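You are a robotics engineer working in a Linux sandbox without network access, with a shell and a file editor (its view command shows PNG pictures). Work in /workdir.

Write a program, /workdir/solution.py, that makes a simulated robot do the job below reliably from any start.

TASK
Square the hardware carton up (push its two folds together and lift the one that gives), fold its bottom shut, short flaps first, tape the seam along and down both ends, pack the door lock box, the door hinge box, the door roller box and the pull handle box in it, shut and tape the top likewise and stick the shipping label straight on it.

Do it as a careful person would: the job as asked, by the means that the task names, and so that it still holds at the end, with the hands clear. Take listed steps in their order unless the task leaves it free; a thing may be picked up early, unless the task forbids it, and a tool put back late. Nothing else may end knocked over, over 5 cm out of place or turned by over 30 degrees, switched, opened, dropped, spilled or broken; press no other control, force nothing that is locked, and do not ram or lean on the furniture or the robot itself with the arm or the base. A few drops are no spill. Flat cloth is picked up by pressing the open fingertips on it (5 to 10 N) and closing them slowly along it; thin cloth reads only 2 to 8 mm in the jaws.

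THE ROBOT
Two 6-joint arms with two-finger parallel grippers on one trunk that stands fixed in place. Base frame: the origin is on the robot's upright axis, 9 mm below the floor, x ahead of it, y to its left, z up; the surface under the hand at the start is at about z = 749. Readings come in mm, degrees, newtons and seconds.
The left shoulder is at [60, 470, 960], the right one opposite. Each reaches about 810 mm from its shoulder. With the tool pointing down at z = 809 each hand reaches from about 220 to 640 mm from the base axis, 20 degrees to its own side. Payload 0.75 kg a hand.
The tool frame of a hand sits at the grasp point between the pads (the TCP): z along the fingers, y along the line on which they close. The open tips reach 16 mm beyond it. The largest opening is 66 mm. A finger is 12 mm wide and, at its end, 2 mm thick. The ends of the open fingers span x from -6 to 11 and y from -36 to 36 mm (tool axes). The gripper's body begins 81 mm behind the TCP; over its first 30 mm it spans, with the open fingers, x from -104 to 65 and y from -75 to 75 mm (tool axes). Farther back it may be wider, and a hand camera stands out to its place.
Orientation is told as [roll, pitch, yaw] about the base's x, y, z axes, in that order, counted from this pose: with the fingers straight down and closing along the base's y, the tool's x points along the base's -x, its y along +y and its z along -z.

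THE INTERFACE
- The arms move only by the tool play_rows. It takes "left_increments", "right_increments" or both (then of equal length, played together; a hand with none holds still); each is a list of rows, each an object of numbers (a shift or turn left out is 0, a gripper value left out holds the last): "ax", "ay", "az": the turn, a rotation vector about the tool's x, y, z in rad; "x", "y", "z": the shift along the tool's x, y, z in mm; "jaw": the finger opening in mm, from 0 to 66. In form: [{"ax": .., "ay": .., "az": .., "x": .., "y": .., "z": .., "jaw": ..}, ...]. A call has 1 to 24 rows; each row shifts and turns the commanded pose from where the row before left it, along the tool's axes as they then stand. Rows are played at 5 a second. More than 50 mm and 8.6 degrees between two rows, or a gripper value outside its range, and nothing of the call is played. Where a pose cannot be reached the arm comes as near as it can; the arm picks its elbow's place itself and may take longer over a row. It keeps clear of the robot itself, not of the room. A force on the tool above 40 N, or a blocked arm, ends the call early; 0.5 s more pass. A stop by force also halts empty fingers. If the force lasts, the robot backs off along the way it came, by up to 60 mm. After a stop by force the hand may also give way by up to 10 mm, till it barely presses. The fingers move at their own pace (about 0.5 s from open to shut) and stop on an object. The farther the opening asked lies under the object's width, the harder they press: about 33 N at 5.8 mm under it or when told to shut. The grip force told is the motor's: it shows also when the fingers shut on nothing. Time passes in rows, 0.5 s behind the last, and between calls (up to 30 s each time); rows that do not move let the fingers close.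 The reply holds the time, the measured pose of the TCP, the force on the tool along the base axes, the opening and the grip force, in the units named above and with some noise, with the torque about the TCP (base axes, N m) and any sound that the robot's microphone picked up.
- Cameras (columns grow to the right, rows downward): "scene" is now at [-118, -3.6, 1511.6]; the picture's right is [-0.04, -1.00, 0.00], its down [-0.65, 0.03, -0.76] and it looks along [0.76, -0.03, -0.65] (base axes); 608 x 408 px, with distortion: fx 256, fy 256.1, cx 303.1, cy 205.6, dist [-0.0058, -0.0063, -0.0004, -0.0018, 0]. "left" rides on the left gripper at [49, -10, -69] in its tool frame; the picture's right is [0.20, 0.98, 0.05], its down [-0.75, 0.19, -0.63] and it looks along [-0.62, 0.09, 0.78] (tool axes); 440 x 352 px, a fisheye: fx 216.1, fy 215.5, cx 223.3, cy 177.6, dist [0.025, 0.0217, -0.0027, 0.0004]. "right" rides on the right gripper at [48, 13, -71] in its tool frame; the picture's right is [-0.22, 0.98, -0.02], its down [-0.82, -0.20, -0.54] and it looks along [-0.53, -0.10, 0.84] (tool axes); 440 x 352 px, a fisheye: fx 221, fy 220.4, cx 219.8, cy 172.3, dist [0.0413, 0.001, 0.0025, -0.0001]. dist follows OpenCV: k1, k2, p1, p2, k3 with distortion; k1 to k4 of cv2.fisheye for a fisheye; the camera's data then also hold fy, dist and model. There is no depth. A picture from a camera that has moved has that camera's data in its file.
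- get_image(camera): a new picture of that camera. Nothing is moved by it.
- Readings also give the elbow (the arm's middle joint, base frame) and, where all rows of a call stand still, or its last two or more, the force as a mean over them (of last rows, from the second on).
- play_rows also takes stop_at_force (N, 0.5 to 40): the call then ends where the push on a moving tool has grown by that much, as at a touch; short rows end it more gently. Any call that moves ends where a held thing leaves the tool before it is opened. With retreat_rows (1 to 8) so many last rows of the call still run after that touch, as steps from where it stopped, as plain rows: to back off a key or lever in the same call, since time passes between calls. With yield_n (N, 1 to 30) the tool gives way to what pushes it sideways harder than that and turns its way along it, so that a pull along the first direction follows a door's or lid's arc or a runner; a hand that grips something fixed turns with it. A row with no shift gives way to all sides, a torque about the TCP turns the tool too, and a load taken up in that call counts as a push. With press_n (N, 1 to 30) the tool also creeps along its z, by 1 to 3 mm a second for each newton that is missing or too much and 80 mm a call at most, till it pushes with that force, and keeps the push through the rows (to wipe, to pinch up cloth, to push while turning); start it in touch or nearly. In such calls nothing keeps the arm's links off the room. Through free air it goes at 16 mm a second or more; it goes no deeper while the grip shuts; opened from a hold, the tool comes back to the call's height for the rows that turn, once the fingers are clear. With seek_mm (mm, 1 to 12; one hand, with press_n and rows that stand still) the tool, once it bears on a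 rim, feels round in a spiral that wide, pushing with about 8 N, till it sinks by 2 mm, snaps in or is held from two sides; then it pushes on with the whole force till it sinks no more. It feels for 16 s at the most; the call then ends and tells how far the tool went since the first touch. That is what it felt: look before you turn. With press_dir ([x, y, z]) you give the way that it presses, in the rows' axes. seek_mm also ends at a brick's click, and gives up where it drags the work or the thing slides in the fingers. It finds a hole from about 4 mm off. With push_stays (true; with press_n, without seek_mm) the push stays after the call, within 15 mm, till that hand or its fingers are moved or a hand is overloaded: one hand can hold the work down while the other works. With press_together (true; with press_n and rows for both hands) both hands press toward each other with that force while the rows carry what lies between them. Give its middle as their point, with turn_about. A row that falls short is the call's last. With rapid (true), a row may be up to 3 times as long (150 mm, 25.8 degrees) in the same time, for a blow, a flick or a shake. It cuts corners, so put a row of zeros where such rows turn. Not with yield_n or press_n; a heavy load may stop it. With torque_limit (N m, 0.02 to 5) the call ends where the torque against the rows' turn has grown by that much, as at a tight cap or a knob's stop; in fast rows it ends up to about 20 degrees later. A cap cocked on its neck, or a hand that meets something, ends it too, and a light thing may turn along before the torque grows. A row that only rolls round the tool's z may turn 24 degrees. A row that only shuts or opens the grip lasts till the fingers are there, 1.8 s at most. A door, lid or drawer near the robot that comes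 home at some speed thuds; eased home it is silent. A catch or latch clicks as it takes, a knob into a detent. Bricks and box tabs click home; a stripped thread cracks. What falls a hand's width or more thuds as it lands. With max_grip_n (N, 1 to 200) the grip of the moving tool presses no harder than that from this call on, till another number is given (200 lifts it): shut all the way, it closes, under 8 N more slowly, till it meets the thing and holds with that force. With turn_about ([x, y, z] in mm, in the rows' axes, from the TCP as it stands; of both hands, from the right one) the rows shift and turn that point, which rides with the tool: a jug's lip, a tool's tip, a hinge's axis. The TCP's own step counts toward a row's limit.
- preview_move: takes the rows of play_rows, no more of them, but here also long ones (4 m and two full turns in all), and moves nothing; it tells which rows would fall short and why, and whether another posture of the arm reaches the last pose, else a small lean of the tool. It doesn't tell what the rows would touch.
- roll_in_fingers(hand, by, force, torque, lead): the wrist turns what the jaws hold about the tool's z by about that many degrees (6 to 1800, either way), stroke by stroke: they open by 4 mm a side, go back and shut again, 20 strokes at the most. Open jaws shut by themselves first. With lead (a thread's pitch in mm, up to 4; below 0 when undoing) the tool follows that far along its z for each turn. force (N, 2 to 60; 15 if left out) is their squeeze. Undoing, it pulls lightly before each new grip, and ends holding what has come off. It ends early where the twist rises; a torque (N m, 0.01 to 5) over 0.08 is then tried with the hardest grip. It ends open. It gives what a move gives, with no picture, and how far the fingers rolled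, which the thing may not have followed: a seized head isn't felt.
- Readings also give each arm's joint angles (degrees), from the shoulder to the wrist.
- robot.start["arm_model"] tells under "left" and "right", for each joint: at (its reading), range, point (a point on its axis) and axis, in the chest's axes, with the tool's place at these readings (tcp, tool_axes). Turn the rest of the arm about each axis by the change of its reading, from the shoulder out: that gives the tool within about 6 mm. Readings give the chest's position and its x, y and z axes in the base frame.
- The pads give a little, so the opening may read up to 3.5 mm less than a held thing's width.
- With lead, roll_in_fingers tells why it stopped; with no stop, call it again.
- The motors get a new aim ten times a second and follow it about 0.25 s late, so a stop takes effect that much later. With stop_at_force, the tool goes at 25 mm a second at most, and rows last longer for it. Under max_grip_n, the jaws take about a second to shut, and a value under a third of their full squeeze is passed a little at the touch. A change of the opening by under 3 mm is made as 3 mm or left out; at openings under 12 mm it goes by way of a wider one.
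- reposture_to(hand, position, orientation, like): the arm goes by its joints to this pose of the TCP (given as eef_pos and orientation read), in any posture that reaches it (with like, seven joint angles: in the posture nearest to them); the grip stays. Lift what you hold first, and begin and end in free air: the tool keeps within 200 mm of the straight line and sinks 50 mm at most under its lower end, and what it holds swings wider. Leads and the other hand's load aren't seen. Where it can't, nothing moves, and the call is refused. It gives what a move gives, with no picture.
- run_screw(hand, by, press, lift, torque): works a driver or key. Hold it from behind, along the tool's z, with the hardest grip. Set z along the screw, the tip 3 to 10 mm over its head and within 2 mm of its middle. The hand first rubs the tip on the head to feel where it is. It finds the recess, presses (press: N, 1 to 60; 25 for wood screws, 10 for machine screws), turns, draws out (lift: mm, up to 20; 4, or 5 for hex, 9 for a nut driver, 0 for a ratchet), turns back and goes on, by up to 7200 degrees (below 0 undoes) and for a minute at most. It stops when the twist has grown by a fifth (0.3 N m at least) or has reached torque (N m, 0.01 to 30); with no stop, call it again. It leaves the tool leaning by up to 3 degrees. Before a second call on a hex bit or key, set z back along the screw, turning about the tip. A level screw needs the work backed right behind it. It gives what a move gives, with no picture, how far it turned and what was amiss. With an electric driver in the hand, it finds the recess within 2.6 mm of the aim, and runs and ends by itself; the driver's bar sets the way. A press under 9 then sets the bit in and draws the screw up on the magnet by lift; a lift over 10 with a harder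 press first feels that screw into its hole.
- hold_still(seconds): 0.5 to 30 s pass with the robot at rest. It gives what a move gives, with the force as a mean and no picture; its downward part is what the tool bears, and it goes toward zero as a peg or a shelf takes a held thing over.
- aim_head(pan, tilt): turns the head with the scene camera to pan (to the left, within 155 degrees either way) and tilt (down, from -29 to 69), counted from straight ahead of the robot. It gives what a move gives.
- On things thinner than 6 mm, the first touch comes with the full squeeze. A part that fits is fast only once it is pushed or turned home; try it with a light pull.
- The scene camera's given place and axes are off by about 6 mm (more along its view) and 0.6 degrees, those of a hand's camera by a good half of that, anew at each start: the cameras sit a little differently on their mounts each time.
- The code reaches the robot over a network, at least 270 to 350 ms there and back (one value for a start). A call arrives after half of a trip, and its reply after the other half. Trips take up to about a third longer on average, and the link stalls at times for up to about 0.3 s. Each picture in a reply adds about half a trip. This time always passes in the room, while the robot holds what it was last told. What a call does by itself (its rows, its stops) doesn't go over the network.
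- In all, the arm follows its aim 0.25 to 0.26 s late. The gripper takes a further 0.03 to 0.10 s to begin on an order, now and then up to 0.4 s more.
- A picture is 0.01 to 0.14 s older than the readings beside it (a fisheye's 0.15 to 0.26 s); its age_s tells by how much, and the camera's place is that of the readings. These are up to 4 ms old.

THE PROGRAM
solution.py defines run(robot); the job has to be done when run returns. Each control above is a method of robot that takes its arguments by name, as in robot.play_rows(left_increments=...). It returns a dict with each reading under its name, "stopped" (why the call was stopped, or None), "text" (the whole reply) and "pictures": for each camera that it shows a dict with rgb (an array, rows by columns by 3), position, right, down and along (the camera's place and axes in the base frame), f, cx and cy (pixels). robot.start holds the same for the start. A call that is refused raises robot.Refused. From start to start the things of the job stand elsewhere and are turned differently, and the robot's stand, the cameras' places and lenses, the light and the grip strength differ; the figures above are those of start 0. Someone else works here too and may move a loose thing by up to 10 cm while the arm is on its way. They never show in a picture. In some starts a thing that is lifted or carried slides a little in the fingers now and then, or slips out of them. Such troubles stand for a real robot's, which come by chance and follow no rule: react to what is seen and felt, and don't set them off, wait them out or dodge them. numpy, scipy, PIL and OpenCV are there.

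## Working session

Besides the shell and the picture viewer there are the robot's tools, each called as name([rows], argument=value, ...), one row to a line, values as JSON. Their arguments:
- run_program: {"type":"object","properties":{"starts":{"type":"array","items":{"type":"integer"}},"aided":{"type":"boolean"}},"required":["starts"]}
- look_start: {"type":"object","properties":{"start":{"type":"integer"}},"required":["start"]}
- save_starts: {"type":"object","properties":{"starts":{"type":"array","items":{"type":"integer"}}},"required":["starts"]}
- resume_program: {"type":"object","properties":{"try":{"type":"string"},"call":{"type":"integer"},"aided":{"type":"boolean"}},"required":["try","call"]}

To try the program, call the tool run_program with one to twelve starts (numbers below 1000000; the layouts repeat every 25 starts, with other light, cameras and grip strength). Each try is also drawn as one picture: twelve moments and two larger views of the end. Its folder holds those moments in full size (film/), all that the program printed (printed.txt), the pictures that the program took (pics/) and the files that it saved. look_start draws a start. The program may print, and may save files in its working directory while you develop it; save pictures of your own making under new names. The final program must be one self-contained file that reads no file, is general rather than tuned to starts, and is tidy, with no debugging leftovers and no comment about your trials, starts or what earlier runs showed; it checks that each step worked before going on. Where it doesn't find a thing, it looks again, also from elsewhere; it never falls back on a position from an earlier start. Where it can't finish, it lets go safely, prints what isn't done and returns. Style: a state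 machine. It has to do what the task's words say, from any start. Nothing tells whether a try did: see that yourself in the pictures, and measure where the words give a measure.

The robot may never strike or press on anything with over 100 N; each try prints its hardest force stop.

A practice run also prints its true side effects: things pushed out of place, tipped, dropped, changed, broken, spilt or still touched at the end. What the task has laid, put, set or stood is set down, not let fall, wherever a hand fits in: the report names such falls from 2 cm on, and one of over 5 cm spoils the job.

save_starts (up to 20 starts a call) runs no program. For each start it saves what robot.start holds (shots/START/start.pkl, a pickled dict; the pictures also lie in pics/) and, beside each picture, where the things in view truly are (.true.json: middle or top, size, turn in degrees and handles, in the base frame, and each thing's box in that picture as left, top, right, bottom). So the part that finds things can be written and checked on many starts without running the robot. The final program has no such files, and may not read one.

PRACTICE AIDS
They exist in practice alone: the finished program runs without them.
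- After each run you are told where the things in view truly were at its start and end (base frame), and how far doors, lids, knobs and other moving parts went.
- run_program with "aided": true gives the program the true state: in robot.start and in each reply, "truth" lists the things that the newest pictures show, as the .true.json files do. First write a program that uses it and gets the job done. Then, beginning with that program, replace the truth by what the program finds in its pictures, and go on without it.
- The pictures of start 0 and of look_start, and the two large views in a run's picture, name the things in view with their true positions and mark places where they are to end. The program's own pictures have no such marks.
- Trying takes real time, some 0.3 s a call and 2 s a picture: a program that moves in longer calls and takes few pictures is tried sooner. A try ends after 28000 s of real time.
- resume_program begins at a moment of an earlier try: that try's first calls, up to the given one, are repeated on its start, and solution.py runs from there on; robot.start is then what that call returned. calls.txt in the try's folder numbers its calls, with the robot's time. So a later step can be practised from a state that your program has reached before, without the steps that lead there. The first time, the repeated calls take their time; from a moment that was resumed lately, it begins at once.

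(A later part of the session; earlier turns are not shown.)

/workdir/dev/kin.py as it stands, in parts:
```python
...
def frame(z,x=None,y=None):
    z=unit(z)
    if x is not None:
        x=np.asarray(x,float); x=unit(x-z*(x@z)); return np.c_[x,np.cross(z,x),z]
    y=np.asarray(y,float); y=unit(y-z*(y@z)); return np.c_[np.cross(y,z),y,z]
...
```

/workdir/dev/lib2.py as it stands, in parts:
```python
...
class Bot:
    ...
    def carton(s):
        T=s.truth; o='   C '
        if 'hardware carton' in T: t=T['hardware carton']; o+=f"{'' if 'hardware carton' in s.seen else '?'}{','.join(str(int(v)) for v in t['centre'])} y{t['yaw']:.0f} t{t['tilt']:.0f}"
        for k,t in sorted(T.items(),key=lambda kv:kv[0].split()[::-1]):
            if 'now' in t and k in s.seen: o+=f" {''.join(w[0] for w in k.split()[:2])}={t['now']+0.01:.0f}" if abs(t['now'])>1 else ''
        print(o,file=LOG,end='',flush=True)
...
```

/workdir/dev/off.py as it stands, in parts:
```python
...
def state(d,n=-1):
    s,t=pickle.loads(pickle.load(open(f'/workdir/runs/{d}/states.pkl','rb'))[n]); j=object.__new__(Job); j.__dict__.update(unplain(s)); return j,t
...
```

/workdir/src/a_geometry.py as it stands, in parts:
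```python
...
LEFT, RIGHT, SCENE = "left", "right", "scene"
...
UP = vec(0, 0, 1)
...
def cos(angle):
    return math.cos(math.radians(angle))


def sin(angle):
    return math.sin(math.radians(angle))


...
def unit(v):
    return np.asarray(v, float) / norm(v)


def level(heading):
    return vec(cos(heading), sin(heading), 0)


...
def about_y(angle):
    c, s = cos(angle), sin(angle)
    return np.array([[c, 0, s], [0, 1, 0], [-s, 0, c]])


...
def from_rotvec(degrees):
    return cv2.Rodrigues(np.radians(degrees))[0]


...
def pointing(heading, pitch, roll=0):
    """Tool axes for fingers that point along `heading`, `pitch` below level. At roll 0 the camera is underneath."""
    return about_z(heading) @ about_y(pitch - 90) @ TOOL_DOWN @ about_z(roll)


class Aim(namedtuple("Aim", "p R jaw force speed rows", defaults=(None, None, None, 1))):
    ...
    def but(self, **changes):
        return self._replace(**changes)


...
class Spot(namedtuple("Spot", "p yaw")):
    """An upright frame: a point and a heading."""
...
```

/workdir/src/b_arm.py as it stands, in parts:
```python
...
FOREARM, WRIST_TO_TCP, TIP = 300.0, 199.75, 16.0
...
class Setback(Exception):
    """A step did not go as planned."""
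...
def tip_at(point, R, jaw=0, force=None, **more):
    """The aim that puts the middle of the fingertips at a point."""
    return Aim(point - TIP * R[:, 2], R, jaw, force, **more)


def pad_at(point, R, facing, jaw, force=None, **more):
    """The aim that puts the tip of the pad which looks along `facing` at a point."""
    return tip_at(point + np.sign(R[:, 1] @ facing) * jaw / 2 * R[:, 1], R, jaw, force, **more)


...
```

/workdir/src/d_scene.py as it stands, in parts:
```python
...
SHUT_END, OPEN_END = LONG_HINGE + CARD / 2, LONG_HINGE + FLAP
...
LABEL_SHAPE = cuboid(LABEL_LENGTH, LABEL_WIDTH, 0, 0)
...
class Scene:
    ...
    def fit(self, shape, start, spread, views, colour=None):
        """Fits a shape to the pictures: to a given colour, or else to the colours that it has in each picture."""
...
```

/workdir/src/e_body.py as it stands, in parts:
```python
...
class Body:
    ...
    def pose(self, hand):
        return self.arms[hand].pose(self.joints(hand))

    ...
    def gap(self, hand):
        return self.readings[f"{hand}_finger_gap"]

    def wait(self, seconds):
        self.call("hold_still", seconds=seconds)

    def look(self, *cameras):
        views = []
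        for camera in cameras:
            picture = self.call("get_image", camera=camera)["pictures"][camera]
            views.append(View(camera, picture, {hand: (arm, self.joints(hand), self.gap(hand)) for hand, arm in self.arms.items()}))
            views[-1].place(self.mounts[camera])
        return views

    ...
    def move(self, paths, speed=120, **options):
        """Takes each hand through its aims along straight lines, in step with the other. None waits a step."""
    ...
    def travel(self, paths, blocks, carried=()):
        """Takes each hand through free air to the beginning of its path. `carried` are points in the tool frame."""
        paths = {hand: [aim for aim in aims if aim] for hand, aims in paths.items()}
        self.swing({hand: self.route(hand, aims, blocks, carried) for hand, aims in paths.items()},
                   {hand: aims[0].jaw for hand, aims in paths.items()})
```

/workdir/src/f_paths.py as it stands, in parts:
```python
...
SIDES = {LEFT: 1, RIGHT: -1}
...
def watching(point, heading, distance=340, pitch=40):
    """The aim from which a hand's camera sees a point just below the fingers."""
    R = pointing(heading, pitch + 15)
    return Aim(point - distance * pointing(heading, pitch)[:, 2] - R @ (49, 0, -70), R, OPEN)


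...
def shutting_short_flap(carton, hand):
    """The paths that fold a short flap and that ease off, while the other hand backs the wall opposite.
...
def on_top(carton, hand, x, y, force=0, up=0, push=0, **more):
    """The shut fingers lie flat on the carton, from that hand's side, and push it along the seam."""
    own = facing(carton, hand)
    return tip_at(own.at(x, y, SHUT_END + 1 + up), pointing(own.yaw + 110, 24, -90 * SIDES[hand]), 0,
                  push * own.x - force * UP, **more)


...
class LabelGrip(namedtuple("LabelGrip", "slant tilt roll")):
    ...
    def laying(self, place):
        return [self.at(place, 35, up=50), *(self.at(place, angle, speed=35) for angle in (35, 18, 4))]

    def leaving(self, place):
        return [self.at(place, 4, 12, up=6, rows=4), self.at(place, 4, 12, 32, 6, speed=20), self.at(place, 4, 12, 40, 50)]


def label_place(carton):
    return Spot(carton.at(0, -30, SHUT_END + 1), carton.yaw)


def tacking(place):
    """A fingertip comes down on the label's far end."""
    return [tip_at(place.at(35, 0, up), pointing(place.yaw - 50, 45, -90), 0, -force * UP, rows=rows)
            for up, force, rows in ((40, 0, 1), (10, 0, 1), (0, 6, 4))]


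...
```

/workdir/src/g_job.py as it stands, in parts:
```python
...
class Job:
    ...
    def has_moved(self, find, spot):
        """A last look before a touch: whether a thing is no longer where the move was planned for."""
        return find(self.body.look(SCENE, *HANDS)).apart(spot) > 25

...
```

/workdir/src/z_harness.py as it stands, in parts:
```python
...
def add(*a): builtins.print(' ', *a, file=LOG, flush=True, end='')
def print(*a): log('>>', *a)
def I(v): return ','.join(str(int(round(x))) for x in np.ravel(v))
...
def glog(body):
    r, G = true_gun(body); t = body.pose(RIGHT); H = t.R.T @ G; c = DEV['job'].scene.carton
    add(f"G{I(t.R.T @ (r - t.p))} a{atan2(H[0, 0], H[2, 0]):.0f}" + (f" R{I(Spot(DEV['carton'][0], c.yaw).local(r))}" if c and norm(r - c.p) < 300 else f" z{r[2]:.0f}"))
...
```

```bash
cd /workdir && ./lg 097 '#' 200 | head -90
```

```text
--- 097_start5
 #102 |l 268,140,1054 |r 267,-147,1054 C 357,0,876 y-32 w88 (slr0) {carton 2,-3 1° s-3 4,2,4,2}
 #106 |l 263,56,1030 |r 461,-62,1028 (slr3) {carton 2,-2 1° s-2 -2,2,3,2}
 #110 |l 286,41,932 |r 432,-44,980 e1,0,-4 f13,8,0 C 359,-1,876 y-32 w88
 #111 |l 287,41,932 |r 425,-39,984 e2,-3,0 f-6,-11,-2 C 359,-3,879 y-32 w88 rb=12
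 #112 |l 287,41,932 |r 419,-33,981 e5,-5,0 f-7,-14,-1 C 359,-3,879 y-33 w88 rb=25
 #113 |l 287,41,932 |r 414,-26,958 e2,-4,2 f13,4,6 g32.2 C 359,-3,876 y-33 w89 rb=56
 #114 |l 289,40,931 |r 409,-19,929 e-8,5,3 C 365,-4,876 y-32 w89 rb=88 bt=2
 #115 |l 289,40,931 |r 450,-54,888 e27,-27,-12 C 389,-23,876 y-33 w91 lb=-11 rb=135
 #117 |l 262,57,1032 |r 433,-44,1040 e1,0,-3 f15,10,3 C 379,-11,876 y-31 w90 rb=81
 #118 |l 262,57,1032 |r 458,-62,1030 f-12,-7,-4 (slr6) {carton 2,-3 1° s0 -3,2,84,1}
 #122 |l 307,28,986 |r 455,-55,925 e1,0,-4 f15,8,-1 C 381,-13,876 y-31 w90 rb=81
 #123 |l 316,20,985 f-9,11,-1 |r 455,-55,925 e0,0,-4 f18,5,-4 C 380,-14,876 y-31 w90 lb=15 rb=81
 #124 |l 326,15,980 e-3,-2,-1 f-9,11,2 |r 454,-56,925 e0,0,-4 f12,2,-4 C 380,-14,876 y-31 w90 lb=29 rb=81
 #125 |l 336,14,955 e3,1,-1 |r 449,-52,926 e-5,4,-4 f14,5,-1 C 376,-8,877 y-32 w91 lb=66 rb=81
 #126 |l 330,20,920 e2,3,-6 |r 450,-53,925 e-4,2,-4 C 368,-3,876 y-32 w91 lb=95 rb=81
 #127 |l 325,21,911 e-3,4,-7 |r 450,-53,925 e-4,2,-4 C 365,-1,876 y-32 w90 lb=104 rb=81 C 365,-2,876 y-32 w90 lb=104 rb=81
 #129 |l 329,17,920 |r 479,-71,1029 f-13,-8,-4 C 367,-3,876 y-32 w90 lb=95 rb=81
 == fold_long_flaps @129 t=234
 #130 |r 283,-155,1052 (sr9) {carton 3,-1 1° s0 85,-3,84,1}
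 #133 |r 351,-108,1026 C 367,-3,876 y-32 w89 lb=95 rb=81
 #134 |r 383,-21,987 e2,0,3 f-7,-8,9 C 368,-1,876 y-30 w87 fb=41 lb=96 rb=83
 #135 |l 269,52,1041 |r 398,-5,929 e4,-2,0 f1,0,18 C 369,0,876 y-30 w87 bt=5
 #136 |r 378,-40,928 f1,1,15 C 367,1,876 y-29 w87
 #137 |l 276,138,1055 (sl11) {carton 0,-4 1° s0 87,98,84,-1}
 #140 |l 383,102,1028
 #141 |l 351,9,983 e-4,-5,-1 C 367,1,876 y-29 w87 bb=47
 #142 |l 347,-5,931 e4,1,1 f-9,11,16 C 365,-2,876 y-29 w87 ft=3
 #143 |l 346,-6,931 e3,0,1 f-9,8,18 |r 368,-96,998 C 364,-4,876 y-29 w87 bt=-3 ft=4
 #144 |r 274,-145,1053 (sr13) {carton 3,2 -1° s0 85,94,89,110}
 == take_gun @146 t=275
 #147 |r 430,-418,866 C 365,-4,876 y-29 w87 bt=-3 (sr15) {gun -1,0 1°}
 #150 |r 427,-417,846
 #151 |r 425,-417,764 e-2,-1,-2 g22.1 G188,27,1 a90 z779
 #152 |r 495,-451,908 e-2,0,-4 f-12,0,-4 g22.1 G149,32,126 a49 z773
 #153 |r 496,-451,909 e-1,0,-3 g21.6 G150,32,127 a49 z773
 #154 |r 498,-451,948 e1,0,-4 g21.6 G150,31,127 a49 z811
 == tape @154 t=295
 #155 |r 472,-43,1162 e0,5,-3 g21.6 G149,35,126 a50 R144,9,100 (sr17) {hold 151,33,124 a50}
 #158 |r 504,-64,1070 e2,0,3 g21.6 G148,35,128 a49 R145,11,5
 #159 |l 346,-7,931 e3,-1,1 f-9,10,19 |r 490,-56,1073 e-1,1,-3 g22.1 <<heard: rip>> C 364,-4,876 y-29 w87 bt=-3 G150,26,128 a49 R119,6,9
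 #160 |r 445,-28,1131 e4,0,1 f11,11,2 g21.6 <<heard: rip, rip>> C 365,-4,876 y-29 w87 bt=-3 G151,32,127 a50 R101,10,66
 #161 |l 346,-8,931 e3,-2,1 f-3,5,20 |r 396,-4,1129 e3,-4,2 g21.6 <<heard: rip>> C 364,-5,876 y-29 w87 bt=-4 G151,31,127 a50 R55,5,65
 #162 |l 396,45,930 f-2,4,17 C 365,-4,876 y-29 w87 bt=-3 G149,33,127 a49 R52,4,65
 #163 |r 239,89,1108 e3,-1,3 g21.6 <<heard: rip, rip, rip, rip>> G153,28,125 a50 R-66,4,65
 #164 |r 205,108,1102 f2,-12,-3 g21.6 <<heard: rip>> G150,29,126 a50 R-95,4,65
 #165 |l 396,45,930 f1,0,17 |r 187,121,1089 e12,-5,0 f3,-17,-8 g21.6 G152,31,124 a50 R-100,0,65
 #166 |r 158,134,1062 g21.6 G152,31,124 a50 R-125,1,43
 #167 |r 163,131,1062 g22.1 G150,43,123 a50 R-121,-2,42
 #168 |r 161,134,1023 e4,-2,2 g22.6 <<heard: rip, rip>> G152,48,119 a51 R-121,-5,6
 #169 |r 310,50,1198 f-6,-13,-13 g21.8 <<heard: snap>> G150,42,128 a49 R-147,10,145
 #170 |l 402,58,990 C 366,-2,876 y-29 w87 G150,40,127 a50 R-145,7,145
 == put_gun_back @170 t=339
 #171 |r 506,-451,983 e1,-1,-4 f18,0,-2 g21.6 G145,34,137 a46 z838
 #172 |r 498,-452,950 e1,-2,-2 f16,1,-3 g21.6 G146,35,136 a47 z805
 #173 |r 499,-453,914 e1,-2,2 g21.6 G145,34,136 a46 z772
 #174 |r 426,-418,767 g22.1 G191,34,2 a91 z779
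 #175 |r 427,-415,866 (sr19) {gun 5,-4 1°}
 == check_tape @177 t=355
 #178 |l 200,143,1014 |r 475,-176,1015 (slr21) {carton 2,-3 0° s0 74,88,87,88} {tape 100,100,100}
 == turn_over @181 t=360
 == end t=360 cpu=4
```

```bash
cd /workdir && ./ed f <<'E'
    return pad_at(point, R, side * carton.x, np.interp(angle, (40, 80), (60, 0)),
                  inward * effort * np.interp(angle, (0, 15, 120), (0, 3, 8)))
=>
    push = inward if angle < 90 else unit(inward - 3 * UP)
    return pad_at(point, R, side * carton.x, np.interp(angle, (40, 80), (60, 0)), push * effort * np.interp(angle, (0, 15, 120), (0, 3, 8)))
E
./ed g <<'E'
        for hand in (RIGHT, LEFT):
            fold, ease = shutting_short_flap(carton, hand)
...
    def begin_long_flap(
=>
        hand = RIGHT if scene.flaps[2] < 65 else LEFT
        self.travel(*shutting_short_flap(carton, hand))
        if self.has_moved(scene.find_carton, carton):
            return "fold_short_flaps"
        fold, ease = shutting_short_flap(scene.carton, hand)
        body.move(fold, 50)
        body.wait(8 if hand == RIGHT else 1)
        body.move(ease, 80)
        scene.flaps[1 - SIDES[hand]] = 85
        return "fold_short_flaps" if hand == RIGHT else "fold_long_flaps"

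    def begin_long_flap(
E
./mk resume=097_start5:181
```

```text
(no output)
```

resume_program(try="097_start5", call=181, aided=true)

```text
start 5: the program ran to its end; ended at 799 s after 191 calls; force stops 0; side effects: hp label is still touched; hp label was dropped, not set down; picture: runs/098_start5/film.png
truly, at the start (base frame, mm): door lock box middle [633.0, 101.0, 768.0], turned -165.0 degrees; hardware carton inside top [397.0, 149.0, 828.0], turned -115.0 degrees; door hinge box middle [649.0, 233.0, 765.0], turned -65.0 degrees; door roller box middle [395.0, 355.0, 769.0], turned 97.0 degrees; pull handle box middle [326.0, 415.0, 764.0], turned 83.0 degrees; shipping label middle [549.0, -227.0, 825.0], turned -107.0 degrees; hardware carton back wall middle [373.0, -6.0, 761.0], turned to 178.0 degrees (shut 90.0, open 0.0); hardware carton back top flap middle [454.0, -43.0, 761.0], turned to 0.0 degrees (shut 90.0, open 0.0); hardware carton back bottom flap middle [293.0, 32.0, 761.0], turned to 0.0 degrees (shut 90.0, open 0.0); hardware carton left bottom flap middle [373.0, 193.0, 758.0], turned to 0.0 degrees (shut 90.0, open 0.0); hardware carton front bottom flap middle [357.0, 168.0, 752.0], turned to 0.0 degrees (shut 90.0, open 0.0); hardware carton left wall middle [450.0, 157.0, 758.0], turned to 2.0 degrees (shut 90.0, open 0.0); hardware carton front top flap middle [517.0, 92.0, 752.0], turned to 0.0 degrees (shut 90.0, open 0.0); hardware carton left top flap middle [527.0, 121.0, 758.0], turned to 0.0 degrees (shut 90.0, open 0.0); label feeder middle [574.0, -235.0, 787.0], turned -107.0 degrees; red tape gun middle [476.0, -419.0, 779.0], turned -27.0 degrees
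truly, at the end (base frame, mm): hardware carton middle [335.0, -74.0, 802.0], turned 150.0 degrees; shipping label middle [199.0, 0.0, 845.0], turned -125.0 degrees; red tape gun middle [481.0, -424.0, 779.0], turned -28.0 degrees; label feeder middle [574.0, -235.0, 787.0], turned -107.0 degrees; hardware carton front top flap middle [354.0, -41.0, 853.0], turned to 90.2 degrees (shut 90.0, open 0.0); hardware carton left top flap middle [434.0, -41.0, 849.0], turned to 90.0 degrees (shut 90.0, open 0.0); hardware carton back wall middle [412.0, 59.0, 802.0], turned to 89.5 degrees (shut 90.0, open 0.0); hardware carton right top flap middle [314.0, 26.0, 849.0], turned to 89.9 degrees (shut 90.0, open 0.0); hardware carton back top flap middle [394.0, 26.0, 853.0], turned to 90.3 degrees (shut 90.0, open 0.0); hardware carton right wall middle [281.0, 46.0, 802.0], turned to 90.5 degrees (shut 90.0, open 0.0); hardware carton left wall middle [467.0, -60.0, 802.0], turned to 90.5 degrees (shut 90.0, open 0.0)
truly, parts that move: hardware carton back wall turns from 90 (shut) to 0 (open) degrees: 178 at the start, 88.7 to 178 on the way, 89.5 at the end; hardware carton back top flap turns from 90 (shut) to 0 (open) degrees: 0 at the start, -50 to 90.3 on the way, 90.3 at the end; hardware carton back bottom flap turns from 90 (shut) to 0 (open) degrees: 0 at the start, -0.9 to 90.3 on the way, 90 at the end; hardware carton left bottom flap turns from 90 (shut) to 0 (open) degrees: 0 at the start, -10.7 to 104.2 on the way, 89.7 at the end; hardware carton front bottom flap turns from 90 (shut) to 0 (open) degrees: 0 at the start, 0 to 90.3 on the way, 90 at the end; hardware carton left wall turns from 90 (shut) to 0 (open) degrees: 2 at the start, 2 to 91.3 on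 the way, 90.5 at the end; hardware carton front top flap turns from 90 (shut) to 0 (open) degrees: 0 at the start, -52.6 to 90.3 on the way, 90.2 at the end; hardware carton left top flap turns from 90 (shut) to 0 (open) degrees: 0 at the start, 0 to 135.6 on the way, 90 at the end
```

```bash
cd /workdir && ./lg 098 '==' 190 | head -90
```

```text
--- 098_start5
 == turn_over @181 t=362
 #182 |l 275,137,1052 |r 274,-147,1053 C 366,-2,876 y-29 w87 ft=2 (slr0) {carton 0,-3 -1° s0 87,95,87,96}
 #186 |l 430,107,859 |r 302,-118,854 e-1,-2,-3 (slr3) {carton 3,-3 1° s0 85,97,91,99}
 #190 |l 404,63,855 f12,2,-6 |r 328,-73,856 C 365,-3,876 y-29 w87 ft=2
 #191 |l 384,69,944 e-3,-2,-2 f12,2,-6 |r 305,-66,941 e1,-4,-5 f-4,-9,-8 C 360,-8,932 y148 w87 up-49,29,0
 #192 |l 401,62,822 f12,0,-6 |r 319,-74,821 e1,-2,-2 C 362,-7,802 y148 w87
 #193 |l 419,92,820 f9,-6,-6 |r 299,-103,822 C 363,-7,802 y148 w87
 == spread_flaps @193 t=389
 #194 |l 264,148,1031 |r 267,-148,978
 #195 |l 269,139,979 |r 267,-148,978 (slr6) {carton 2,-3 0° s0 5,5,4,2}
 #199 |l 403,53,965 f-12,10,-4 |r 322,-71,965 C 363,-7,802 y148 w87 (slr9) {carton 3,-4 0° s0 -1,2,5,2}
 #203 |l 435,104,870 |r 290,-124,867 e0,-3,-5 C 363,-6,802 y148 w87 bt=-49 ft=-52 C 363,-6,802 y148 w87 bt=-50 ft=-53
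 #205 |l 422,85,944 |r 303,-104,947 C 365,-5,802 y149 w87 bt=-27 ft=-28
 == spread_flaps @205 t=416
 #206 |l 274,135,978 |r 272,-153,980 C 364,-5,802 y149 w87 bt=-27 ft=-28 (slr12) {carton 3,-2 2° s0 2,-30,4,-27}
 #210 |r 345,-275,1020 C 364,-5,802 y149 w87 bt=-27 ft=-28
 == pack @210 t=424
 #211 |l 505,356,835 C 365,-5,802 y149 w87 bt=-27 ft=-28 (sl15) {box 0,-3 -0°}
 #214 |l 504,356,765 e-2,2,-1 g48.1
 #215 |l 504,357,835 e-2,3,-1 g48.1 [hinge 507,359,834 y0 t0]
 #216 |l 339,5,979 e-3,-2,4 g48.1 C 365,-5,802 y149 w87 bt=-27 ft=-28 [hinge 343,6,977 y-30 t12] (sr17) {carton 1,-2 1° s0 5,-30,2,-24}
 #219 |l 324,-21,794 e0,-2,5 g48.1 C 364,-5,802 y149 w87 ft=-28 [hinge 327,-21,793 y-31 t14]
 #220 |l 322,-19,779 g48.1 [hinge 326,-18,778 y-31 t14]
 #221 |l 339,8,973 C 364,-5,802 y149 w87 bt=-27 ft=-28 [hinge 326,-20,772 y-31 t4]
 == pack @221 t=449
 #222 |l 505,464,841 e-3,1,0 C 365,-5,802 y148 w87 bt=-27 ft=-28 C 365,-5,802 y149 w87 bt=-27 ft=-28 (sl19) {box 1,-3 -0°}
 #225 |l 505,465,769 e-3,1,-2 g50.2
 #226 |l 505,465,838 e-3,1,-3 g50.2 [lock 509,468,836 y-178 t0]
 #227 |l 337,6,976 e-3,-2,2 g50.2 C 365,-5,802 y148 w87 bt=-27 ft=-28 [lock 342,6,974 y150 t13] (sr21) {carton 1,-2 1° s0 6,-29,2,-25}
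 #230 |l 355,33,797 g50.2 [lock 359,34,794 y150 t13]
 #231 |l 354,34,782 g50.2 [lock 358,35,780 y150 t13]
 #232 |l 339,7,972 C 365,-6,802 y148 w87 bt=-27 ft=-28 [lock 359,36,775 y150 t3]
 == pack @232 t=476
 #233 |l 322,412,832 e-4,0,-3 C 365,-6,802 y148 w87 bt=-27 ft=-28 (sl23) {box 0,-1 0°}
 #236 |l 320,414,761 e-6,0,-3 g40.3 [handle 321,416,764 y83 t0]
 #237 |l 325,415,833 g40.3 [handle 326,417,836 y83 t1]
 #238 |l 337,5,979 e-2,-2,4 g40.3 C 365,-6,802 y148 w87 bt=-27 ft=-28 [handle 339,8,981 y150 t12] [handle 340,8,978 y150 t11] (sr25) {carton 1,-2 1° s0 6,-29,2,-25}
 #241 |l 357,35,821 g40.3 [handle 357,37,823 y150 t7]
 #242 |l 356,37,807 g40.3 [handle 357,39,809 y150 t7]
 #243 |l 339,7,971 e-1,0,-4 [handle 360,38,806 y150 t3]
 == pack @243 t=503
 #244 |l 393,352,840 e-2,1,-3 C 365,-6,802 y148 w87 bt=-27 ft=-28 (sl27) {box -1,-2 0°}
 #247 |l 391,354,769 e-3,2,-4 g44.2 C 365,-6,802 y148 w87 bt=-27 ft=-28
 #248 |l 394,353,842 g44.2 C 365,-6,802 y148 w87 bt=-27 ft=-28 [roller 395,353,841 y97 t1]
 #249 |l 338,5,978 e-2,-2,4 g44.2 C 365,-6,802 y148 w87 bt=-27 ft=-28 [roller 341,6,977 y149 t12] (sr29) {carton 1,-2 1° s0 6,-29,2,-26}
 #252 |l 324,-24,827 e1,-2,4 g44.2 [roller 327,-23,826 y150 t6]
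 #253 |l 322,-22,812 g44.2 [roller 325,-21,811 y149 t6]
 #254 |l 339,8,971 e-1,1,-4 [roller 326,-23,805 y150 t4]
 == pack @254 t=528
 == fold_short_flaps @254 t=528
 #255 |l 273,135,979 |r 270,-150,981 C 365,-6,802 y148 w87 bt=-27 ft=-28 (slr31) {carton 2,-2 2° s0 3,-29,3,-28}
 #259 |l 268,48,957 |r 470,-66,956 e3,-3,1 (slr34) {carton 1,-2 2° s0 4,-29,3,-25}
 #263 |l 293,33,858 |r 423,-30,825 e-4,-1,-9 f11,13,1 C 366,-7,802 y148 w87 lt=121
 #264 |l 293,33,858 |r 429,-35,814 e-2,-4,-11 C 366,-7,802 y148 w87 lt=134 C 367,-7,802 y149 w87 lt=136
 #266 |l 267,49,957 |r 441,-49,966 e1,-1,-3 f13,9,1 C 367,-7,802 y149 w87 bt=-27 ft=-28 lt=81
 == fold_short_flaps @266 t=557
 #267 |l 273,136,979 |r 272,-151,980 C 367,-7,802 y149 w87 bt=-27 ft=-28 lt=81 (slr37) {carton 2,-1 2° s0 3,-30,85,-27}
 #271 |l 270,48,956 |r 473,-65,956 e4,-3,1 C 367,-7,802 y148 w87 bt=-27 ft=-28 lt=81 (slr40) {carton 1,-1 2° s0 3,-30,85,-23}
 #275 |l 314,26,839 e-1,4,-5 |r 440,-48,853 e-2,-1,-3 C 365,-7,802 y148 w87 bt=-27 ft=-28 lt=81 rt=106
 #277 |l 316,24,846 e1,2,-2 |r 469,-62,951 e1,0,-4 C 365,-7,802 y148 w87 bt=-27 ft=-28 lt=81 rt=97
 == fold_long_flaps @277 t=576
 #278 |r 274,-151,977 (sr43) {carton 1,-1 1° s0 85,-30,88,-23}
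 #281 |r 298,-123,923 C 365,-7,802 y148 w87 bt=-27 ft=-28 lt=81 rt=97
 #282 |r 319,-86,914 C 370,-1,802 y151 w87 bt=-27 ft=-9 lt=81 rt=97 [lock 363,41,774 y152 t3] [hinge 332,-18,771 y-28 t4] [roller 332,-19,805 y153 t4] [handle 363,43,806 y153 t3]
 #283 |r 311,-102,927
 #284 |r 346,-112,952
 #285 |r 378,-18,919 e0,6,9 f-2,0,12 C 372,2,802 y153 w90 bt=-27 ft=33 lt=84 rt=97
 #286 |l 255,57,966 |r 395,-8,854 e4,-2,-1 f-3,-6,22 C 372,-7,802 y150 w90 bt=-27 ft=90 lt=90 rt=90 [lock 366,31,774 y148 t3] [hinge 330,-25,771 y-33 t4] [roller 330,-27,805 y148 t4] [h
 #287 |r 377,-45,854 e2,-2,-2 f-5,-6,17
 #288 |l 273,136,979 (sl45) {carton 2,-2 -0° s0 86,91,91,-25}
 #291 |l 442,107,924 C 372,-6,802 y150 w90 bt=-27 ft=90 lt=90 rt=90
 #292 |l 419,70,912 C 372,-6,802 y150 w90 bt=3 ft=90 lt=90 rt=90
 #293 |l 428,85,925 e-1,0,-4
 #294 |l 393,95,951
 #295 |l 359,5,906 e-3,-3,-4 C 372,-6,802 y150 w90 bt=50 ft=90 lt=90 rt=90
 #296 |l 352,-8,857 e3,3,1 f-13,16,24 C 372,-6,802 y150 w90 bt=90 ft=90 lt=90 rt=90
 #297 |l 352,-10,857 e3,2,1 f-11,14,26 |r 366,-99,924 C 372,-7,802 y150 w90 bt=90 ft=90 lt=90 rt=90
 #298 |r 279,-148,982 e2,2,3 (sr47) {carton 1,-3 -0° s0 85,97,87,95}
 == take_gun @300 t=634
 #301 |r 438,-425,866 C 373,-7,802 y150 w90 bt=90 ft=90 lt=90 rt=90 (sr49) {gun -1,-1 -0°}
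 #304 |r 432,-420,846
 #305 |r 430,-420,764 e-2,1,-3 g21.8 G188,30,-1 a90 z779
 #306 |r 501,-456,909 e-1,0,-3 f-11,1,-4 g22.1 C 373,-8,802 y150 w90 bt=90 ft=90 lt=90 rt=90 G150,33,126 a49 z774
 #307 |r 502,-457,909 f-11,1,-4 g21.6 G149,32,128 a48 z772
 #308 |r 504,-457,948 e2,0,-4 g21.6 G148,31,129 a48 z811
 == tape @308 t=654
 #309 |r 478,-52,1088 e0,4,-3 f10,10,-1 g21.6 G148,37,128 a49 R144,7,99 (sr51) {hold 152,33,126 a50}
 #312 |r 511,-73,998 e3,0,3 g21.6 G148,35,128 a49 R145,6,7
 #313 |l 353,-10,857 e4,1,1 f-9,11,23 |r 496,-64,998 e0,1,-5 g22.1 <<heard: rip>> G150,25,129 a49 R121,1,7
```

```bash
cd /workdir; ./lg 098 '== check_tape' 190 | sed -E 's/ [bflr]t=(89|90)//g' | head -50
```

```text
--- 098_start5
 == check_tape @330 t=713
 #331 |l 207,136,942 |r 482,-184,940 (slr55) {carton -1,-2 1° s0 87,103,87,99} {tape 100,100,100}
 == take_label @334 t=717
 #335 |l 277,134,976 e-2,0,-3 |r 276,-152,978 C 372,-8,802 y150 w90 (slr58) {carton 1,-2 0° s0 87,87,87,123}
 #339 |l 333,55,967 |r 467,-218,874 C 372,-8,802 y150 w90 G-239,109,113 a-19 z854 (sr61) {label 1,-2 -0°}
 #342 |r 520,-220,914 C 373,-8,802 y150 w90 [shipping 545,-232,882 y-111 t48]
 #343 |r 521,-220,934 [shipping 547,-233,902 y-111 t47]
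 == lay_label @343 t=737
 #344 |r 334,-23,965 [shipping 353,-40,931 y-124 t54] (slr63)
 >> Setback in lay_label: the label is not between the fingers
 #348 |l 333,55,966 C 372,-8,802 y150 w90
 #349 |l 327,78,998
 #350 |l 322,96,1073
 #351 |l 294,129,1107
 #353 |r 334,-22,965
 #354 |r 334,-23,992 [shipping 356,-42,961 y-123 t47]
 #355 |r 309,-22,1058 e0,-2,-4 [shipping 331,-40,1026 y-123 t50]
 #356 |r 302,-74,1101 [shipping 324,-92,1069 y-123 t49]
 == smooth_label @357 t=756
 #358 |l 308,90,1017 |r 243,54,1315 [shipping 298,44,1266 y-77 t57]
 #359 |l 308,90,1016 |r 308,-111,1018 [shipping 199,-1,846 y-125 t12] (slr66) {carton 2,-3 -1° s0 87,98,87,103} {stuck_label 202,-173 -54°}
 #363 |l 399,34,905 |r 401,-210,905 C 372,-8,802 y150 w90
 #364 |l 399,35,856 f-10,10,17 |r 383,-158,846 e-2,-4,-10 C 373,-8,802 y150 w90
 #365 |l 399,35,856 f-9,8,17 |r 413,-127,846 e-2,-3,-10
 #366 |l 399,35,856 f-10,8,17 |r 432,-132,844 e2,-8,-12
 #367 |l 400,35,915 e2,2,-1 |r 429,-123,914 C 374,-7,802 y150 w90
 #368 |l 309,89,1017 |r 306,-109,1018 (slr69) {carton 1,-4 -0° s0 87,95,92,104} {stuck_label 198,-175 -57°}
 >> The label is 62.4 degrees off the seam's line.
 == finish @371 t=794
 #372 |l 340,440,985 |r 339,-440,986
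 >> Not done: stick on the label
 == end t=798 cpu=11
```

```bash
cd /workdir && ./sv 098 61,62,63,64,65,66 3; python3 - <<'E'
exec(open('/workdir/dev/off.py').read())
j=state('098_start5',343)[0]; print(j.label_grip)
E
cat dev/off.py | head -60
```

```text
LabelGrip(slant=20, tilt=38, roll=90)
"""offline helpers"""
import glob,pickle,os,sys,time
for f in sorted(glob.glob('/workdir/src/[a-y]_*.py')): exec(compile(open(f).read(),f,'exec'))
np.set_printoptions(precision=1,suppress=True,linewidth=200)
_h=open('/workdir/src/z_harness.py').read(); exec(_h[_h.index('def unplain'):_h.index('class Enough')])
def I(v): return ','.join(str(int(round(x))) for x in np.ravel(v))
def shots(d):
    o=[]
    for v,m in pickle.load(open(f'/workdir/runs/{d}/shots.pkl','rb')):
        x=object.__new__(View); x.__dict__.update(unplain(v)); x.meta=m; o.append(x)
    A=state(d)[0].body.arms
    for x in o: x.stance={h:(A[h],*x.meta['hands'][h]) for h in HANDS}
    return o
def state(d,n=-1):
    s,t=pickle.loads(pickle.load(open(f'/workdir/runs/{d}/states.pkl','rb'))[n]); j=object.__new__(Job); j.__dict__.update(unplain(s)); return j,t
def runs(*pats): return [os.path.basename(d) for p in pats for d in sorted(glob.glob(f'/workdir/runs/{p}*'))]
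def sheet(ims,cols,out='a',sc=1):
    H=max(i.shape[0] for i in ims);W=max(i.shape[1] for i in ims); M=np.zeros((-(-len(ims)//cols)*H,cols*W,3),np.uint8)
    for k,i in enumerate(ims): M[k//cols*H:,k%cols*W:][:i.shape[0],:i.shape[1]]=i if i.ndim==3 else i[...,None]
    cv2.imwrite(f'/workdir/v/{out}.png',cv2.resize(M,None,fx=sc,fy=sc,interpolation=cv2.INTER_AREA if sc<1 else cv2.INTER_CUBIC)[:,:,::-1])

def use_truth():
    g=globals(); g['DEV']={}; exec(_h[_h.index('def true_carton'):_h.index('def clog')],g); exec(open('/workdir/dev/truth.py').read(),g)
def fake(j,verbose=True):
    """dry run: no physics; the scene is as expected"""
    b=j.body; b.readings={'time_s':0}; j.scene.__dict__={**Scene().__dict__,**j.scene.__dict__}
    Body.call=lambda s,c,**k:{'stopped':None}; Body.joints=lambda s,h:s.arms[h].q; Body.look=lambda s,*c:[]
    class Any(float):
        __lt__=__gt__=lambda s,o:(o in(17,28))
        __sub__=lambda s,o:0
    Body.gap=lambda s,h:Any(1)
    for k in ('flat','tube','carton','gun','label'): setattr(Scene,'find_'+k,lambda s,*a,k=k,**kw:getattr(s,k))
    Scene.find_box=lambda s,n,*a,**k:s.boxes[n]; Scene.find_hold=lambda s,v,t,h:h
    j.worst={}
    def play(s,tracks,**o):
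        out=''
        for h,t in tracks.items():
            a=s.arms[h]; Q=np.array([a.q]+[x[0] for x in t]); m=np.minimum(Q-JOINT_LOW,JOINT_HIGH-Q).min(0); d=abs(np.diff(Q,axis=0)).max()
            for x in t: a.row_to(*x)
            c=min(clearance(hand_points(a.pose(q),a.jaw),j.scene.fixtures()) for q in Q)
            out+=f' |{h[0]} n{len(t)} m{m.min():.0f}(q{m.argmin()}) d{d:.0f} c{c:.0f}'
            w=j.worst.setdefault(j.state,[99,0,999]); w[:]=min(w[0],round(m.min())),max(w[1],round(d)),min(w[2],round(c))
        if verbose: print(j.state,out)
    Body.play=play
    return j

def dense_hand(a,jaw=None):
    jaw=(a.jaw or 0) if jaw is None else jaw
    def box(x,y,z): return list(itertools.product(*[np.linspace(l,h,int((h-l)/10)+2) for l,h in (x,y,z)]))
    P=box((-20,20),(-75,75),(-103,-81))+box((-104,-20),(-22,22),(-140,-102))+box((20,65),(-22,22),(-103,-65))+box((-30,30),(-32,32),(-235,-103))
    for z in np.linspace(-81,16,14):
        w=np.interp(z,(-55,-20,16),(24,14,6)); t=np.interp(z,(-55,-20,16),(29,15,2))
        P+=[(x*w,s*(jaw/2+k*t),z) for x in(-1,0,1) for s in(-1,1) for k in(0,.5,1)]
    return a.p+np.array(P)@a.R.T

def ortho(v,spot,z,x0,x1,y0,y1,res=1.0):
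    X,Y=np.meshgrid(np.arange(x0,x1,res),np.arange(y1,y0,-res)); P=spot.world(np.stack([X,Y,0*X+z],-1).reshape(-1,3))
    uv=v.project(P).reshape(*X.shape,2).astype(np.float32); return cv2.remap(v.rgb,uv[...,0],uv[...,1],cv2.INTER_CUBIC)

def layouts():
```

View /workdir/v/a.png

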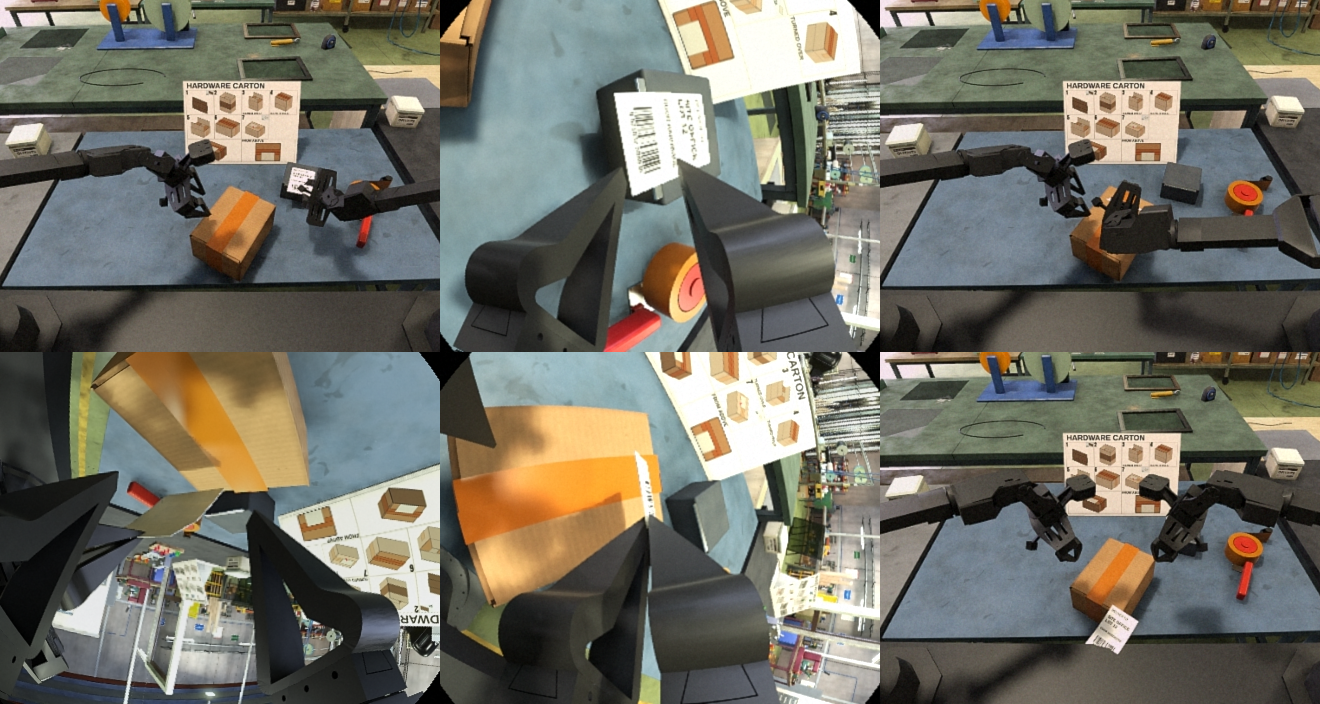

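```bash
cd /workdir && ./ed f <<'E'
class LabelGrip(namedtuple("LabelGrip", "slant tilt roll")):
...
    def taking(
=>
class LabelGrip(namedtuple("LabelGrip", "slant tilt roll depth aside", defaults=(12, 0))):
    """One finger is over the label's near end and one under it. They point `slant` off its length, and `tilt` down."""

    def at(self, label, angle=0, jaw=0, back=0, up=0, **more):
        """The label stands at `angle` on its far end."""
        free, heading = LABEL_LENGTH - self.depth, label.yaw + self.slant
        point = label.at(LABEL_LENGTH / 2 - free * cos(angle), self.aside, free * sin(angle) + up) - back * level(heading)
        return tip_at(point, from_rotvec(self.tilt * label.y) @ pointing(heading, 0, self.roll), jaw, **more)

    def outline(self, droop=0):
        """The label's corners in the tool frame."""
        corners = (LABEL_SHAPE + (LABEL_LENGTH / 2 - self.depth, -self.aside, 0)) @ about_y(droop).T
        return TIP * UP + corners @ pointing(self.slant, 0, self.roll)

    def showing(self, point):
        """The label hangs about a point, with its face toward the left hand's camera."""
        hanging = self._replace(tilt=65).at(Spot(point, 75))
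        return {RIGHT: [hanging.but(p=point - hanging.R @ self.outline().mean(0))], LEFT: [watching(point, -85, 230, 35)]}

    def taking(
E
./ed d <<'E'
LABEL_LENGTH, LABEL_WIDTH, LABEL_PINCH, FEEDER_HEIGHT = 114.0, 76.0, 12.0, 75.5
=>
LABEL_LENGTH, LABEL_WIDTH, FEEDER_HEIGHT = 114.0, 76.0, 75.5
====
    def find_held_label(self, views, pinch):
...
    def find_stuck_label(
=>
    def find_held_label(self, views, tool, grip):
        """How the label sits between the fingers."""
        def shape(slant, depth, aside, droop):
            return [tool.p + grip._replace(slant=slant, depth=depth, aside=aside).outline(droop) @ tool.R.T]

        slant, depth, aside, _ = self.fit(shape, (grip.slant, grip.depth, grip.aside, 5), (5, 4, 4, 5), views)
        if self.agreement < 0.6:
            raise Setback("the label is not between the fingers")
        return grip._replace(slant=slant, depth=depth, aside=aside)

    def find_stuck_label(
E
./ed g <<'E'
        self.travel({RIGHT: grip.taking(label), LEFT: [watching(place.p, -75, 240, 40)]})
=>
        self.travel({RIGHT: grip.taking(label)})
====
        body, scene, grip = self.body, self.scene, self.label_grip
        place = label_place(scene.carton)
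...
        body.move({LEFT: tacking(place)}, 60)
        for aim in grip.leaving(aimed):
=>
        body, scene, grip = self.body, self.scene, self.label_grip
        for hand, aims in grip.showing(scene.carton.at(0, 0, SHUT_END + 100)).items():
            self.travel({hand: aims}, carried=grip.outline() if hand == RIGHT else ())
        views = body.look(SCENE, LEFT)
        grip = scene.find_held_label(views, body.pose(RIGHT), grip)
        place = label_place(scene.carton)
        self.travel({RIGHT: grip.laying(place)}, carried=grip.outline(12))
        self.travel({LEFT: [on_top(scene.carton, LEFT, -35, -30, up=70), *tacking(place)]})
        body.move({RIGHT: grip.laying(place)}, 30)
        body.move({LEFT: tacking(place)}, 60)
        for aim in grip.leaving(place):
E
./ed z <<'E'
            elif kind == 'hold':
=>
            elif kind == 'held_label': add(f"{{held {I(r)} agr{self.agreement:.2f}}}")
            elif kind == 'hold':
====
                if kind == 'held_label': t = Spot(t.at(-38, 0, 0), t.yaw)
=>
====
        if k == 'red tape gun' and 15 < self.gap(RIGHT) < 28 and control == 'play_rows': glog(self)
=>
        if k == 'red tape gun' and 15 < self.gap(RIGHT) < 24 and control == 'play_rows': glog(self)
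====
        if k.endswith('flap') and k in DEV['seen'] and abs(t['now']) > 1.5: o += f" {''.join(w[0] for w in k.split()[:2])}={t['now'] + .01:.0f}"
    if o != DEV.get('last'): add(o)
    DEV['last'] = o
=>
        if k.endswith('flap') and k in DEV['seen'] and abs(t['now'] - DEV.get(k, 0)) > 2.5: DEV[k] = t['now']; fl += f" {''.join(w[0] for w in k.split()[:2])}={t['now'] + .01:.0f}"
    now = np.r_[c, 100 * R.ravel(), 1.5 * a]
    if abs(now - DEV.get('last', 0)).max() > 3: add(o); DEV['last'] = now
    if fl: add(fl)
====
    DEV['carton'] = t
=>
    DEV['carton'] = t; fl = ''
E
cat src/c_finding.py; ./mk resume=098_start5:334
```

```text
# ----------------------------------------------------------------------------------------------------- finding

# Each colour by how its chroma differs from the bench's: the direction, and the lengths at which it begins and is full.
HUES = {"card": (-53, 0.25, 0.42), "orange": (-52, 0.45, 0.8), "red": (-15, 0.35, 0.7), "yellow": (-78, 0.3, 0.7),
        "green": (-128, 0.15, 0.45), "blue": (125, 0.08, 0.3)}
GRID = np.stack(np.meshgrid(np.arange(150, 1000, 4.0), np.arange(-780, 640, 4.0), 0, indexing="ij"), -1)[:, :, 0]


def ramp(values, low, high):
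    return np.clip((values - low) / (high - low), 0, 1)


def chroma(rgb):
    """The logarithms of red and of blue over green, which do not change with the shade."""
    logs = np.log(rgb + 6)
    return logs[..., ::2] - logs[..., 1:2]


def bench_colour(views, height):
    """The bench is the bluest of the large areas in front of the robot."""
    samples = [view.sample(prism(lattice(range(330, 680, 12), range(-480, 480, 12)), height, height)) for view in views]
    rgb = np.vstack([rgb[known & (rgb[:, 1] > 55)] for rgb, known in samples])
    order = np.argsort(chroma(rgb) @ (1, -1))
    return np.median(rgb[order[:len(order) // 2]], axis=0)


def likeness(rgb, colour, bench):
    """How much, from 0 to 1, pixels are of a colour, in a picture where the bench has the given one."""
    if colour.startswith("not "):
        return 1 - likeness(rgb, colour[4:], bench)
    tint, shade = chroma(rgb) - chroma(bench), (rgb[..., 0] + 6) / (bench[0] + 6)
    if colour == "bench":
        return ramp(np.linalg.norm(tint, axis=-1), 0.16, 0.08) * ramp(shade, 0.4, 0.55)
    if colour == "white":
        return ramp(shade, 1.15, 1.45) * ramp(np.linalg.norm(tint, axis=-1), 0.55, 0.35)
    if colour == "dark":
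        return np.maximum(ramp(shade, 0.9, 0.5), ramp(shade, 1.4, 1.1) * ramp(tint @ (1, -1), 0.03, 0.15))
    direction, begins, full = HUES[colour]
    return ramp(tint @ level(direction)[:2] - 0.7 * abs(tint @ level(direction + 90)[:2]), begins, full)


def lattice(xs, ys):
    return np.array(list(itertools.product(xs, ys)), float)


def circle(x, y, radius, count=16):
    return np.array([vec(x, y) + radius * level(360 * i / count)[:2] for i in range(count)])


def prism(outline, low, high):
    return np.array([(x, y, z) for z in (low, high) for x, y in outline])


def cuboid(length, width, low, high):
    return prism(lattice((-length / 2, length / 2), (-width / 2, width / 2)), low, high)


def best_match(maps, marks, near, leeway):
    """The cell and the yaw at which each set of marks lies best on its map, and how well. `near` is the likeliest spot."""
    rows, columns = maps[0].shape
    rim = int(max(abs(points).max() for points in marks) * 1.5 / 4) + 1
    maps = [np.pad(values.astype(np.float32), rim) for values in maps]
    distance = np.zeros((rows, columns)) if near.p is None else np.linalg.norm((GRID - near.p)[..., :2], axis=-1)
    likely = (distance < 150) * (1 - 0.25 * ramp(distance, 10, 60))
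    best = -1, None, None
    for yaw in near.yaw + np.arange(-leeway, leeway, 5):
        score = likely * (1 if near.p is None else 1 - 0.25 * ramp(abs(yaw - near.yaw), 5, 30))
        for values, points in zip(maps, marks):
            cells = np.round(points @ about_z(yaw)[:2, :2].T / 4).astype(int) + rim
            score = score * sum(values[i:i + rows, j:j + columns] for i, j in cells) / len(cells)
        if score.max() > best[0]:
            best = score.max(), np.unravel_index(score.argmax(), score.shape), yaw
    return best[1], float(best[2]), best[0] ** (1 / len(maps))


class Sighting:
    """What a picture shows of a ball of space, as a pinhole camera that is aimed at it would see it."""

    SIZE = 360

    def __init__(self, view, centre, radius):
        self.view = view
        along = unit(centre - view.p)
        right = unit(np.cross(view.R[:, 1], along))
        self.R = np.c_[right, np.cross(along, right), along]
        self.focal = self.SIZE / 2 / math.tan(math.asin(min(radius / norm(centre - view.p), 0.87)))
        across = (np.indices((self.SIZE, self.SIZE)).T - self.SIZE / 2) / self.focal
        self.rgb, self.known = view.sample(view.p + 100 * (across @ self.R[:, :2].T + along))
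        self.evidence = None            # from 1 on the thing to -1 beside it

    def cover(self, parts):
        """The pixels that these convex parts cover."""
        mask = np.zeros((self.SIZE, self.SIZE), np.float32)
        for part in parts:
            seen = (part - self.view.p) @ self.R
            pixels = seen[:, :2] / np.maximum(seen[:, 2:], 10) * self.focal + self.SIZE / 2
            cv2.fillConvexPoly(mask, cv2.convexHull((16 * pixels).astype(np.int32)), 1, shift=4)
        return mask

    def weigh(self, belongs):
        self.evidence = ((2 * belongs - 1) * self.known).astype(np.float32)

    def learn_colours(self, parts):
        """Weighs the pixels by the colours inside and round the parts."""
        inside = self.cover(parts) > 0
        around = ~inside & (cv2.dilate(inside.astype(np.uint8), np.ones((71, 71))) > 0)
        bins = (self.rgb // 8).astype(int) @ (1024, 32, 1)
        own, other = (gaussian_filter(np.bincount(bins[mask & self.known], minlength=32 ** 3).reshape(32, 32, 32)
                                      / (1.0 + (mask & self.known).sum()), 0.8).ravel() for mask in (inside, around))
        self.weigh((own / (own + other + 1e-7))[bins])


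def fit_outline(shape, start, spread, sightings):
    """The numbers, within about their spread of the start, at which a shape covers just what belongs to it."""
    start, spread = vec(*start), vec(*spread)

    def merit(change):
        parts = shape(*(start + change * spread))
        return sum(np.vdot(sighting.cover(parts), sighting.evidence) for sighting in sightings) - 8 * change @ change

    change = np.zeros(len(start))
    best = merit(change)
    for step in (1, 0.4, 0.15, 0.06):
        for _ in range(8):
            before = change
            for direction in [*(step * np.eye(len(start))[spread > 0]), None]:
                for trial in (2 * change - before,) if direction is None else (change + direction, change - direction):
                    value = merit(trial)
                    if value > best:
                        best, change = value, trial
                        break
            if change is before:
                break
    return start + change * spread
DEBUG = []
```

resume_program(try="098_start5", call=334, aided=true)

```text
start 5: the program ran to its end; ended at 806 s after 38 calls; force stops 0; side effects: hp label is still touched; picture: runs/099_start5/film.png
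truly, at the start (base frame, mm): door lock box middle [633.0, 101.0, 768.0], turned -165.0 degrees; hardware carton inside top [397.0, 149.0, 828.0], turned -115.0 degrees; door hinge box middle [649.0, 233.0, 765.0], turned -65.0 degrees; door roller box middle [395.0, 355.0, 769.0], turned 97.0 degrees; pull handle box middle [326.0, 415.0, 764.0], turned 83.0 degrees; shipping label middle [549.0, -227.0, 825.0], turned -107.0 degrees; hardware carton back wall middle [373.0, -6.0, 761.0], turned to 178.0 degrees (shut 90.0, open 0.0); hardware carton back top flap middle [454.0, -43.0, 761.0], turned to 0.0 degrees (shut 90.0, open 0.0); hardware carton back bottom flap middle [293.0, 32.0, 761.0], turned to 0.0 degrees (shut 90.0, open 0.0); hardware carton left bottom flap middle [373.0, 193.0, 758.0], turned to 0.0 degrees (shut 90.0, open 0.0); hardware carton front bottom flap middle [357.0, 168.0, 752.0], turned to 0.0 degrees (shut 90.0, open 0.0); hardware carton left wall middle [450.0, 157.0, 758.0], turned to 2.0 degrees (shut 90.0, open 0.0); hardware carton front top flap middle [517.0, 92.0, 752.0], turned to 0.0 degrees (shut 90.0, open 0.0); hardware carton left top flap middle [527.0, 121.0, 758.0], turned to 0.0 degrees (shut 90.0, open 0.0); label feeder middle [574.0, -235.0, 787.0], turned -107.0 degrees; red tape gun middle [476.0, -419.0, 779.0], turned -27.0 degrees
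truly, at the end (base frame, mm): hardware carton middle [297.0, -69.0, 802.0], turned 150.0 degrees; hardware carton inside top [335.0, -3.0, 758.0], turned 150.0 degrees; shipping label middle [339.0, -469.0, 944.0], turned 0.0 degrees; red tape gun middle [481.0, -424.0, 779.0], turned -28.0 degrees; label feeder middle [574.0, -235.0, 787.0], turned -107.0 degrees; hardware carton back wall middle [374.0, 63.0, 802.0], turned to 89.5 degrees (shut 90.0, open 0.0); hardware carton front top flap middle [316.0, -36.0, 853.0], turned to 90.2 degrees (shut 90.0, open 0.0); hardware carton left top flap middle [396.0, -37.0, 849.0], turned to 90.0 degrees (shut 90.0, open 0.0); hardware carton back top flap middle [356.0, 30.0, 853.0], turned to 90.3 degrees (shut 90.0, open 0.0); hardware carton left wall middle [429.0, -56.0, 802.0], turned to 90.5 degrees (shut 90.0, open 0.0); hardware carton right top flap middle [276.0, 31.0, 849.0], turned to 90.0 degrees (shut 90.0, open 0.0); hardware carton right wall middle [243.0, 50.0, 802.0], turned to 90.5 degrees (shut 90.0, open 0.0)
truly, parts that move: hardware carton back wall turns from 90 (shut) to 0 (open) degrees: 178 at the start, 89.5 to 178 on the way, 89.5 at the end; hardware carton back top flap turns from 90 (shut) to 0 (open) degrees: 0 at the start, -50 to 90.3 on the way, 90.3 at the end; hardware carton back bottom flap turns from 90 (shut) to 0 (open) degrees: 0 at the start, 0 to 90.3 on the way, 90 at the end; hardware carton left bottom flap turns from 90 (shut) to 0 (open) degrees: 0 at the start, 0 to 90 on the way, 89.7 at the end; hardware carton front bottom flap turns from 90 (shut) to 0 (open) degrees: 0 at the start, 0 to 90.3 on the way, 90 at the end; hardware carton left wall turns from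 90 (shut) to 0 (open) degrees: 2 at the start, 2 to 90.5 on the way, 90.5 at the end; hardware carton front top flap turns from 90 (shut) to 0 (open) degrees: 0 at the start, -52.6 to 90.3 on the way, 90.2 at the end; hardware carton left top flap turns from 90 (shut) to 0 (open) degrees: 0 at the start, 0 to 135.6 on the way, 90 at the end
```

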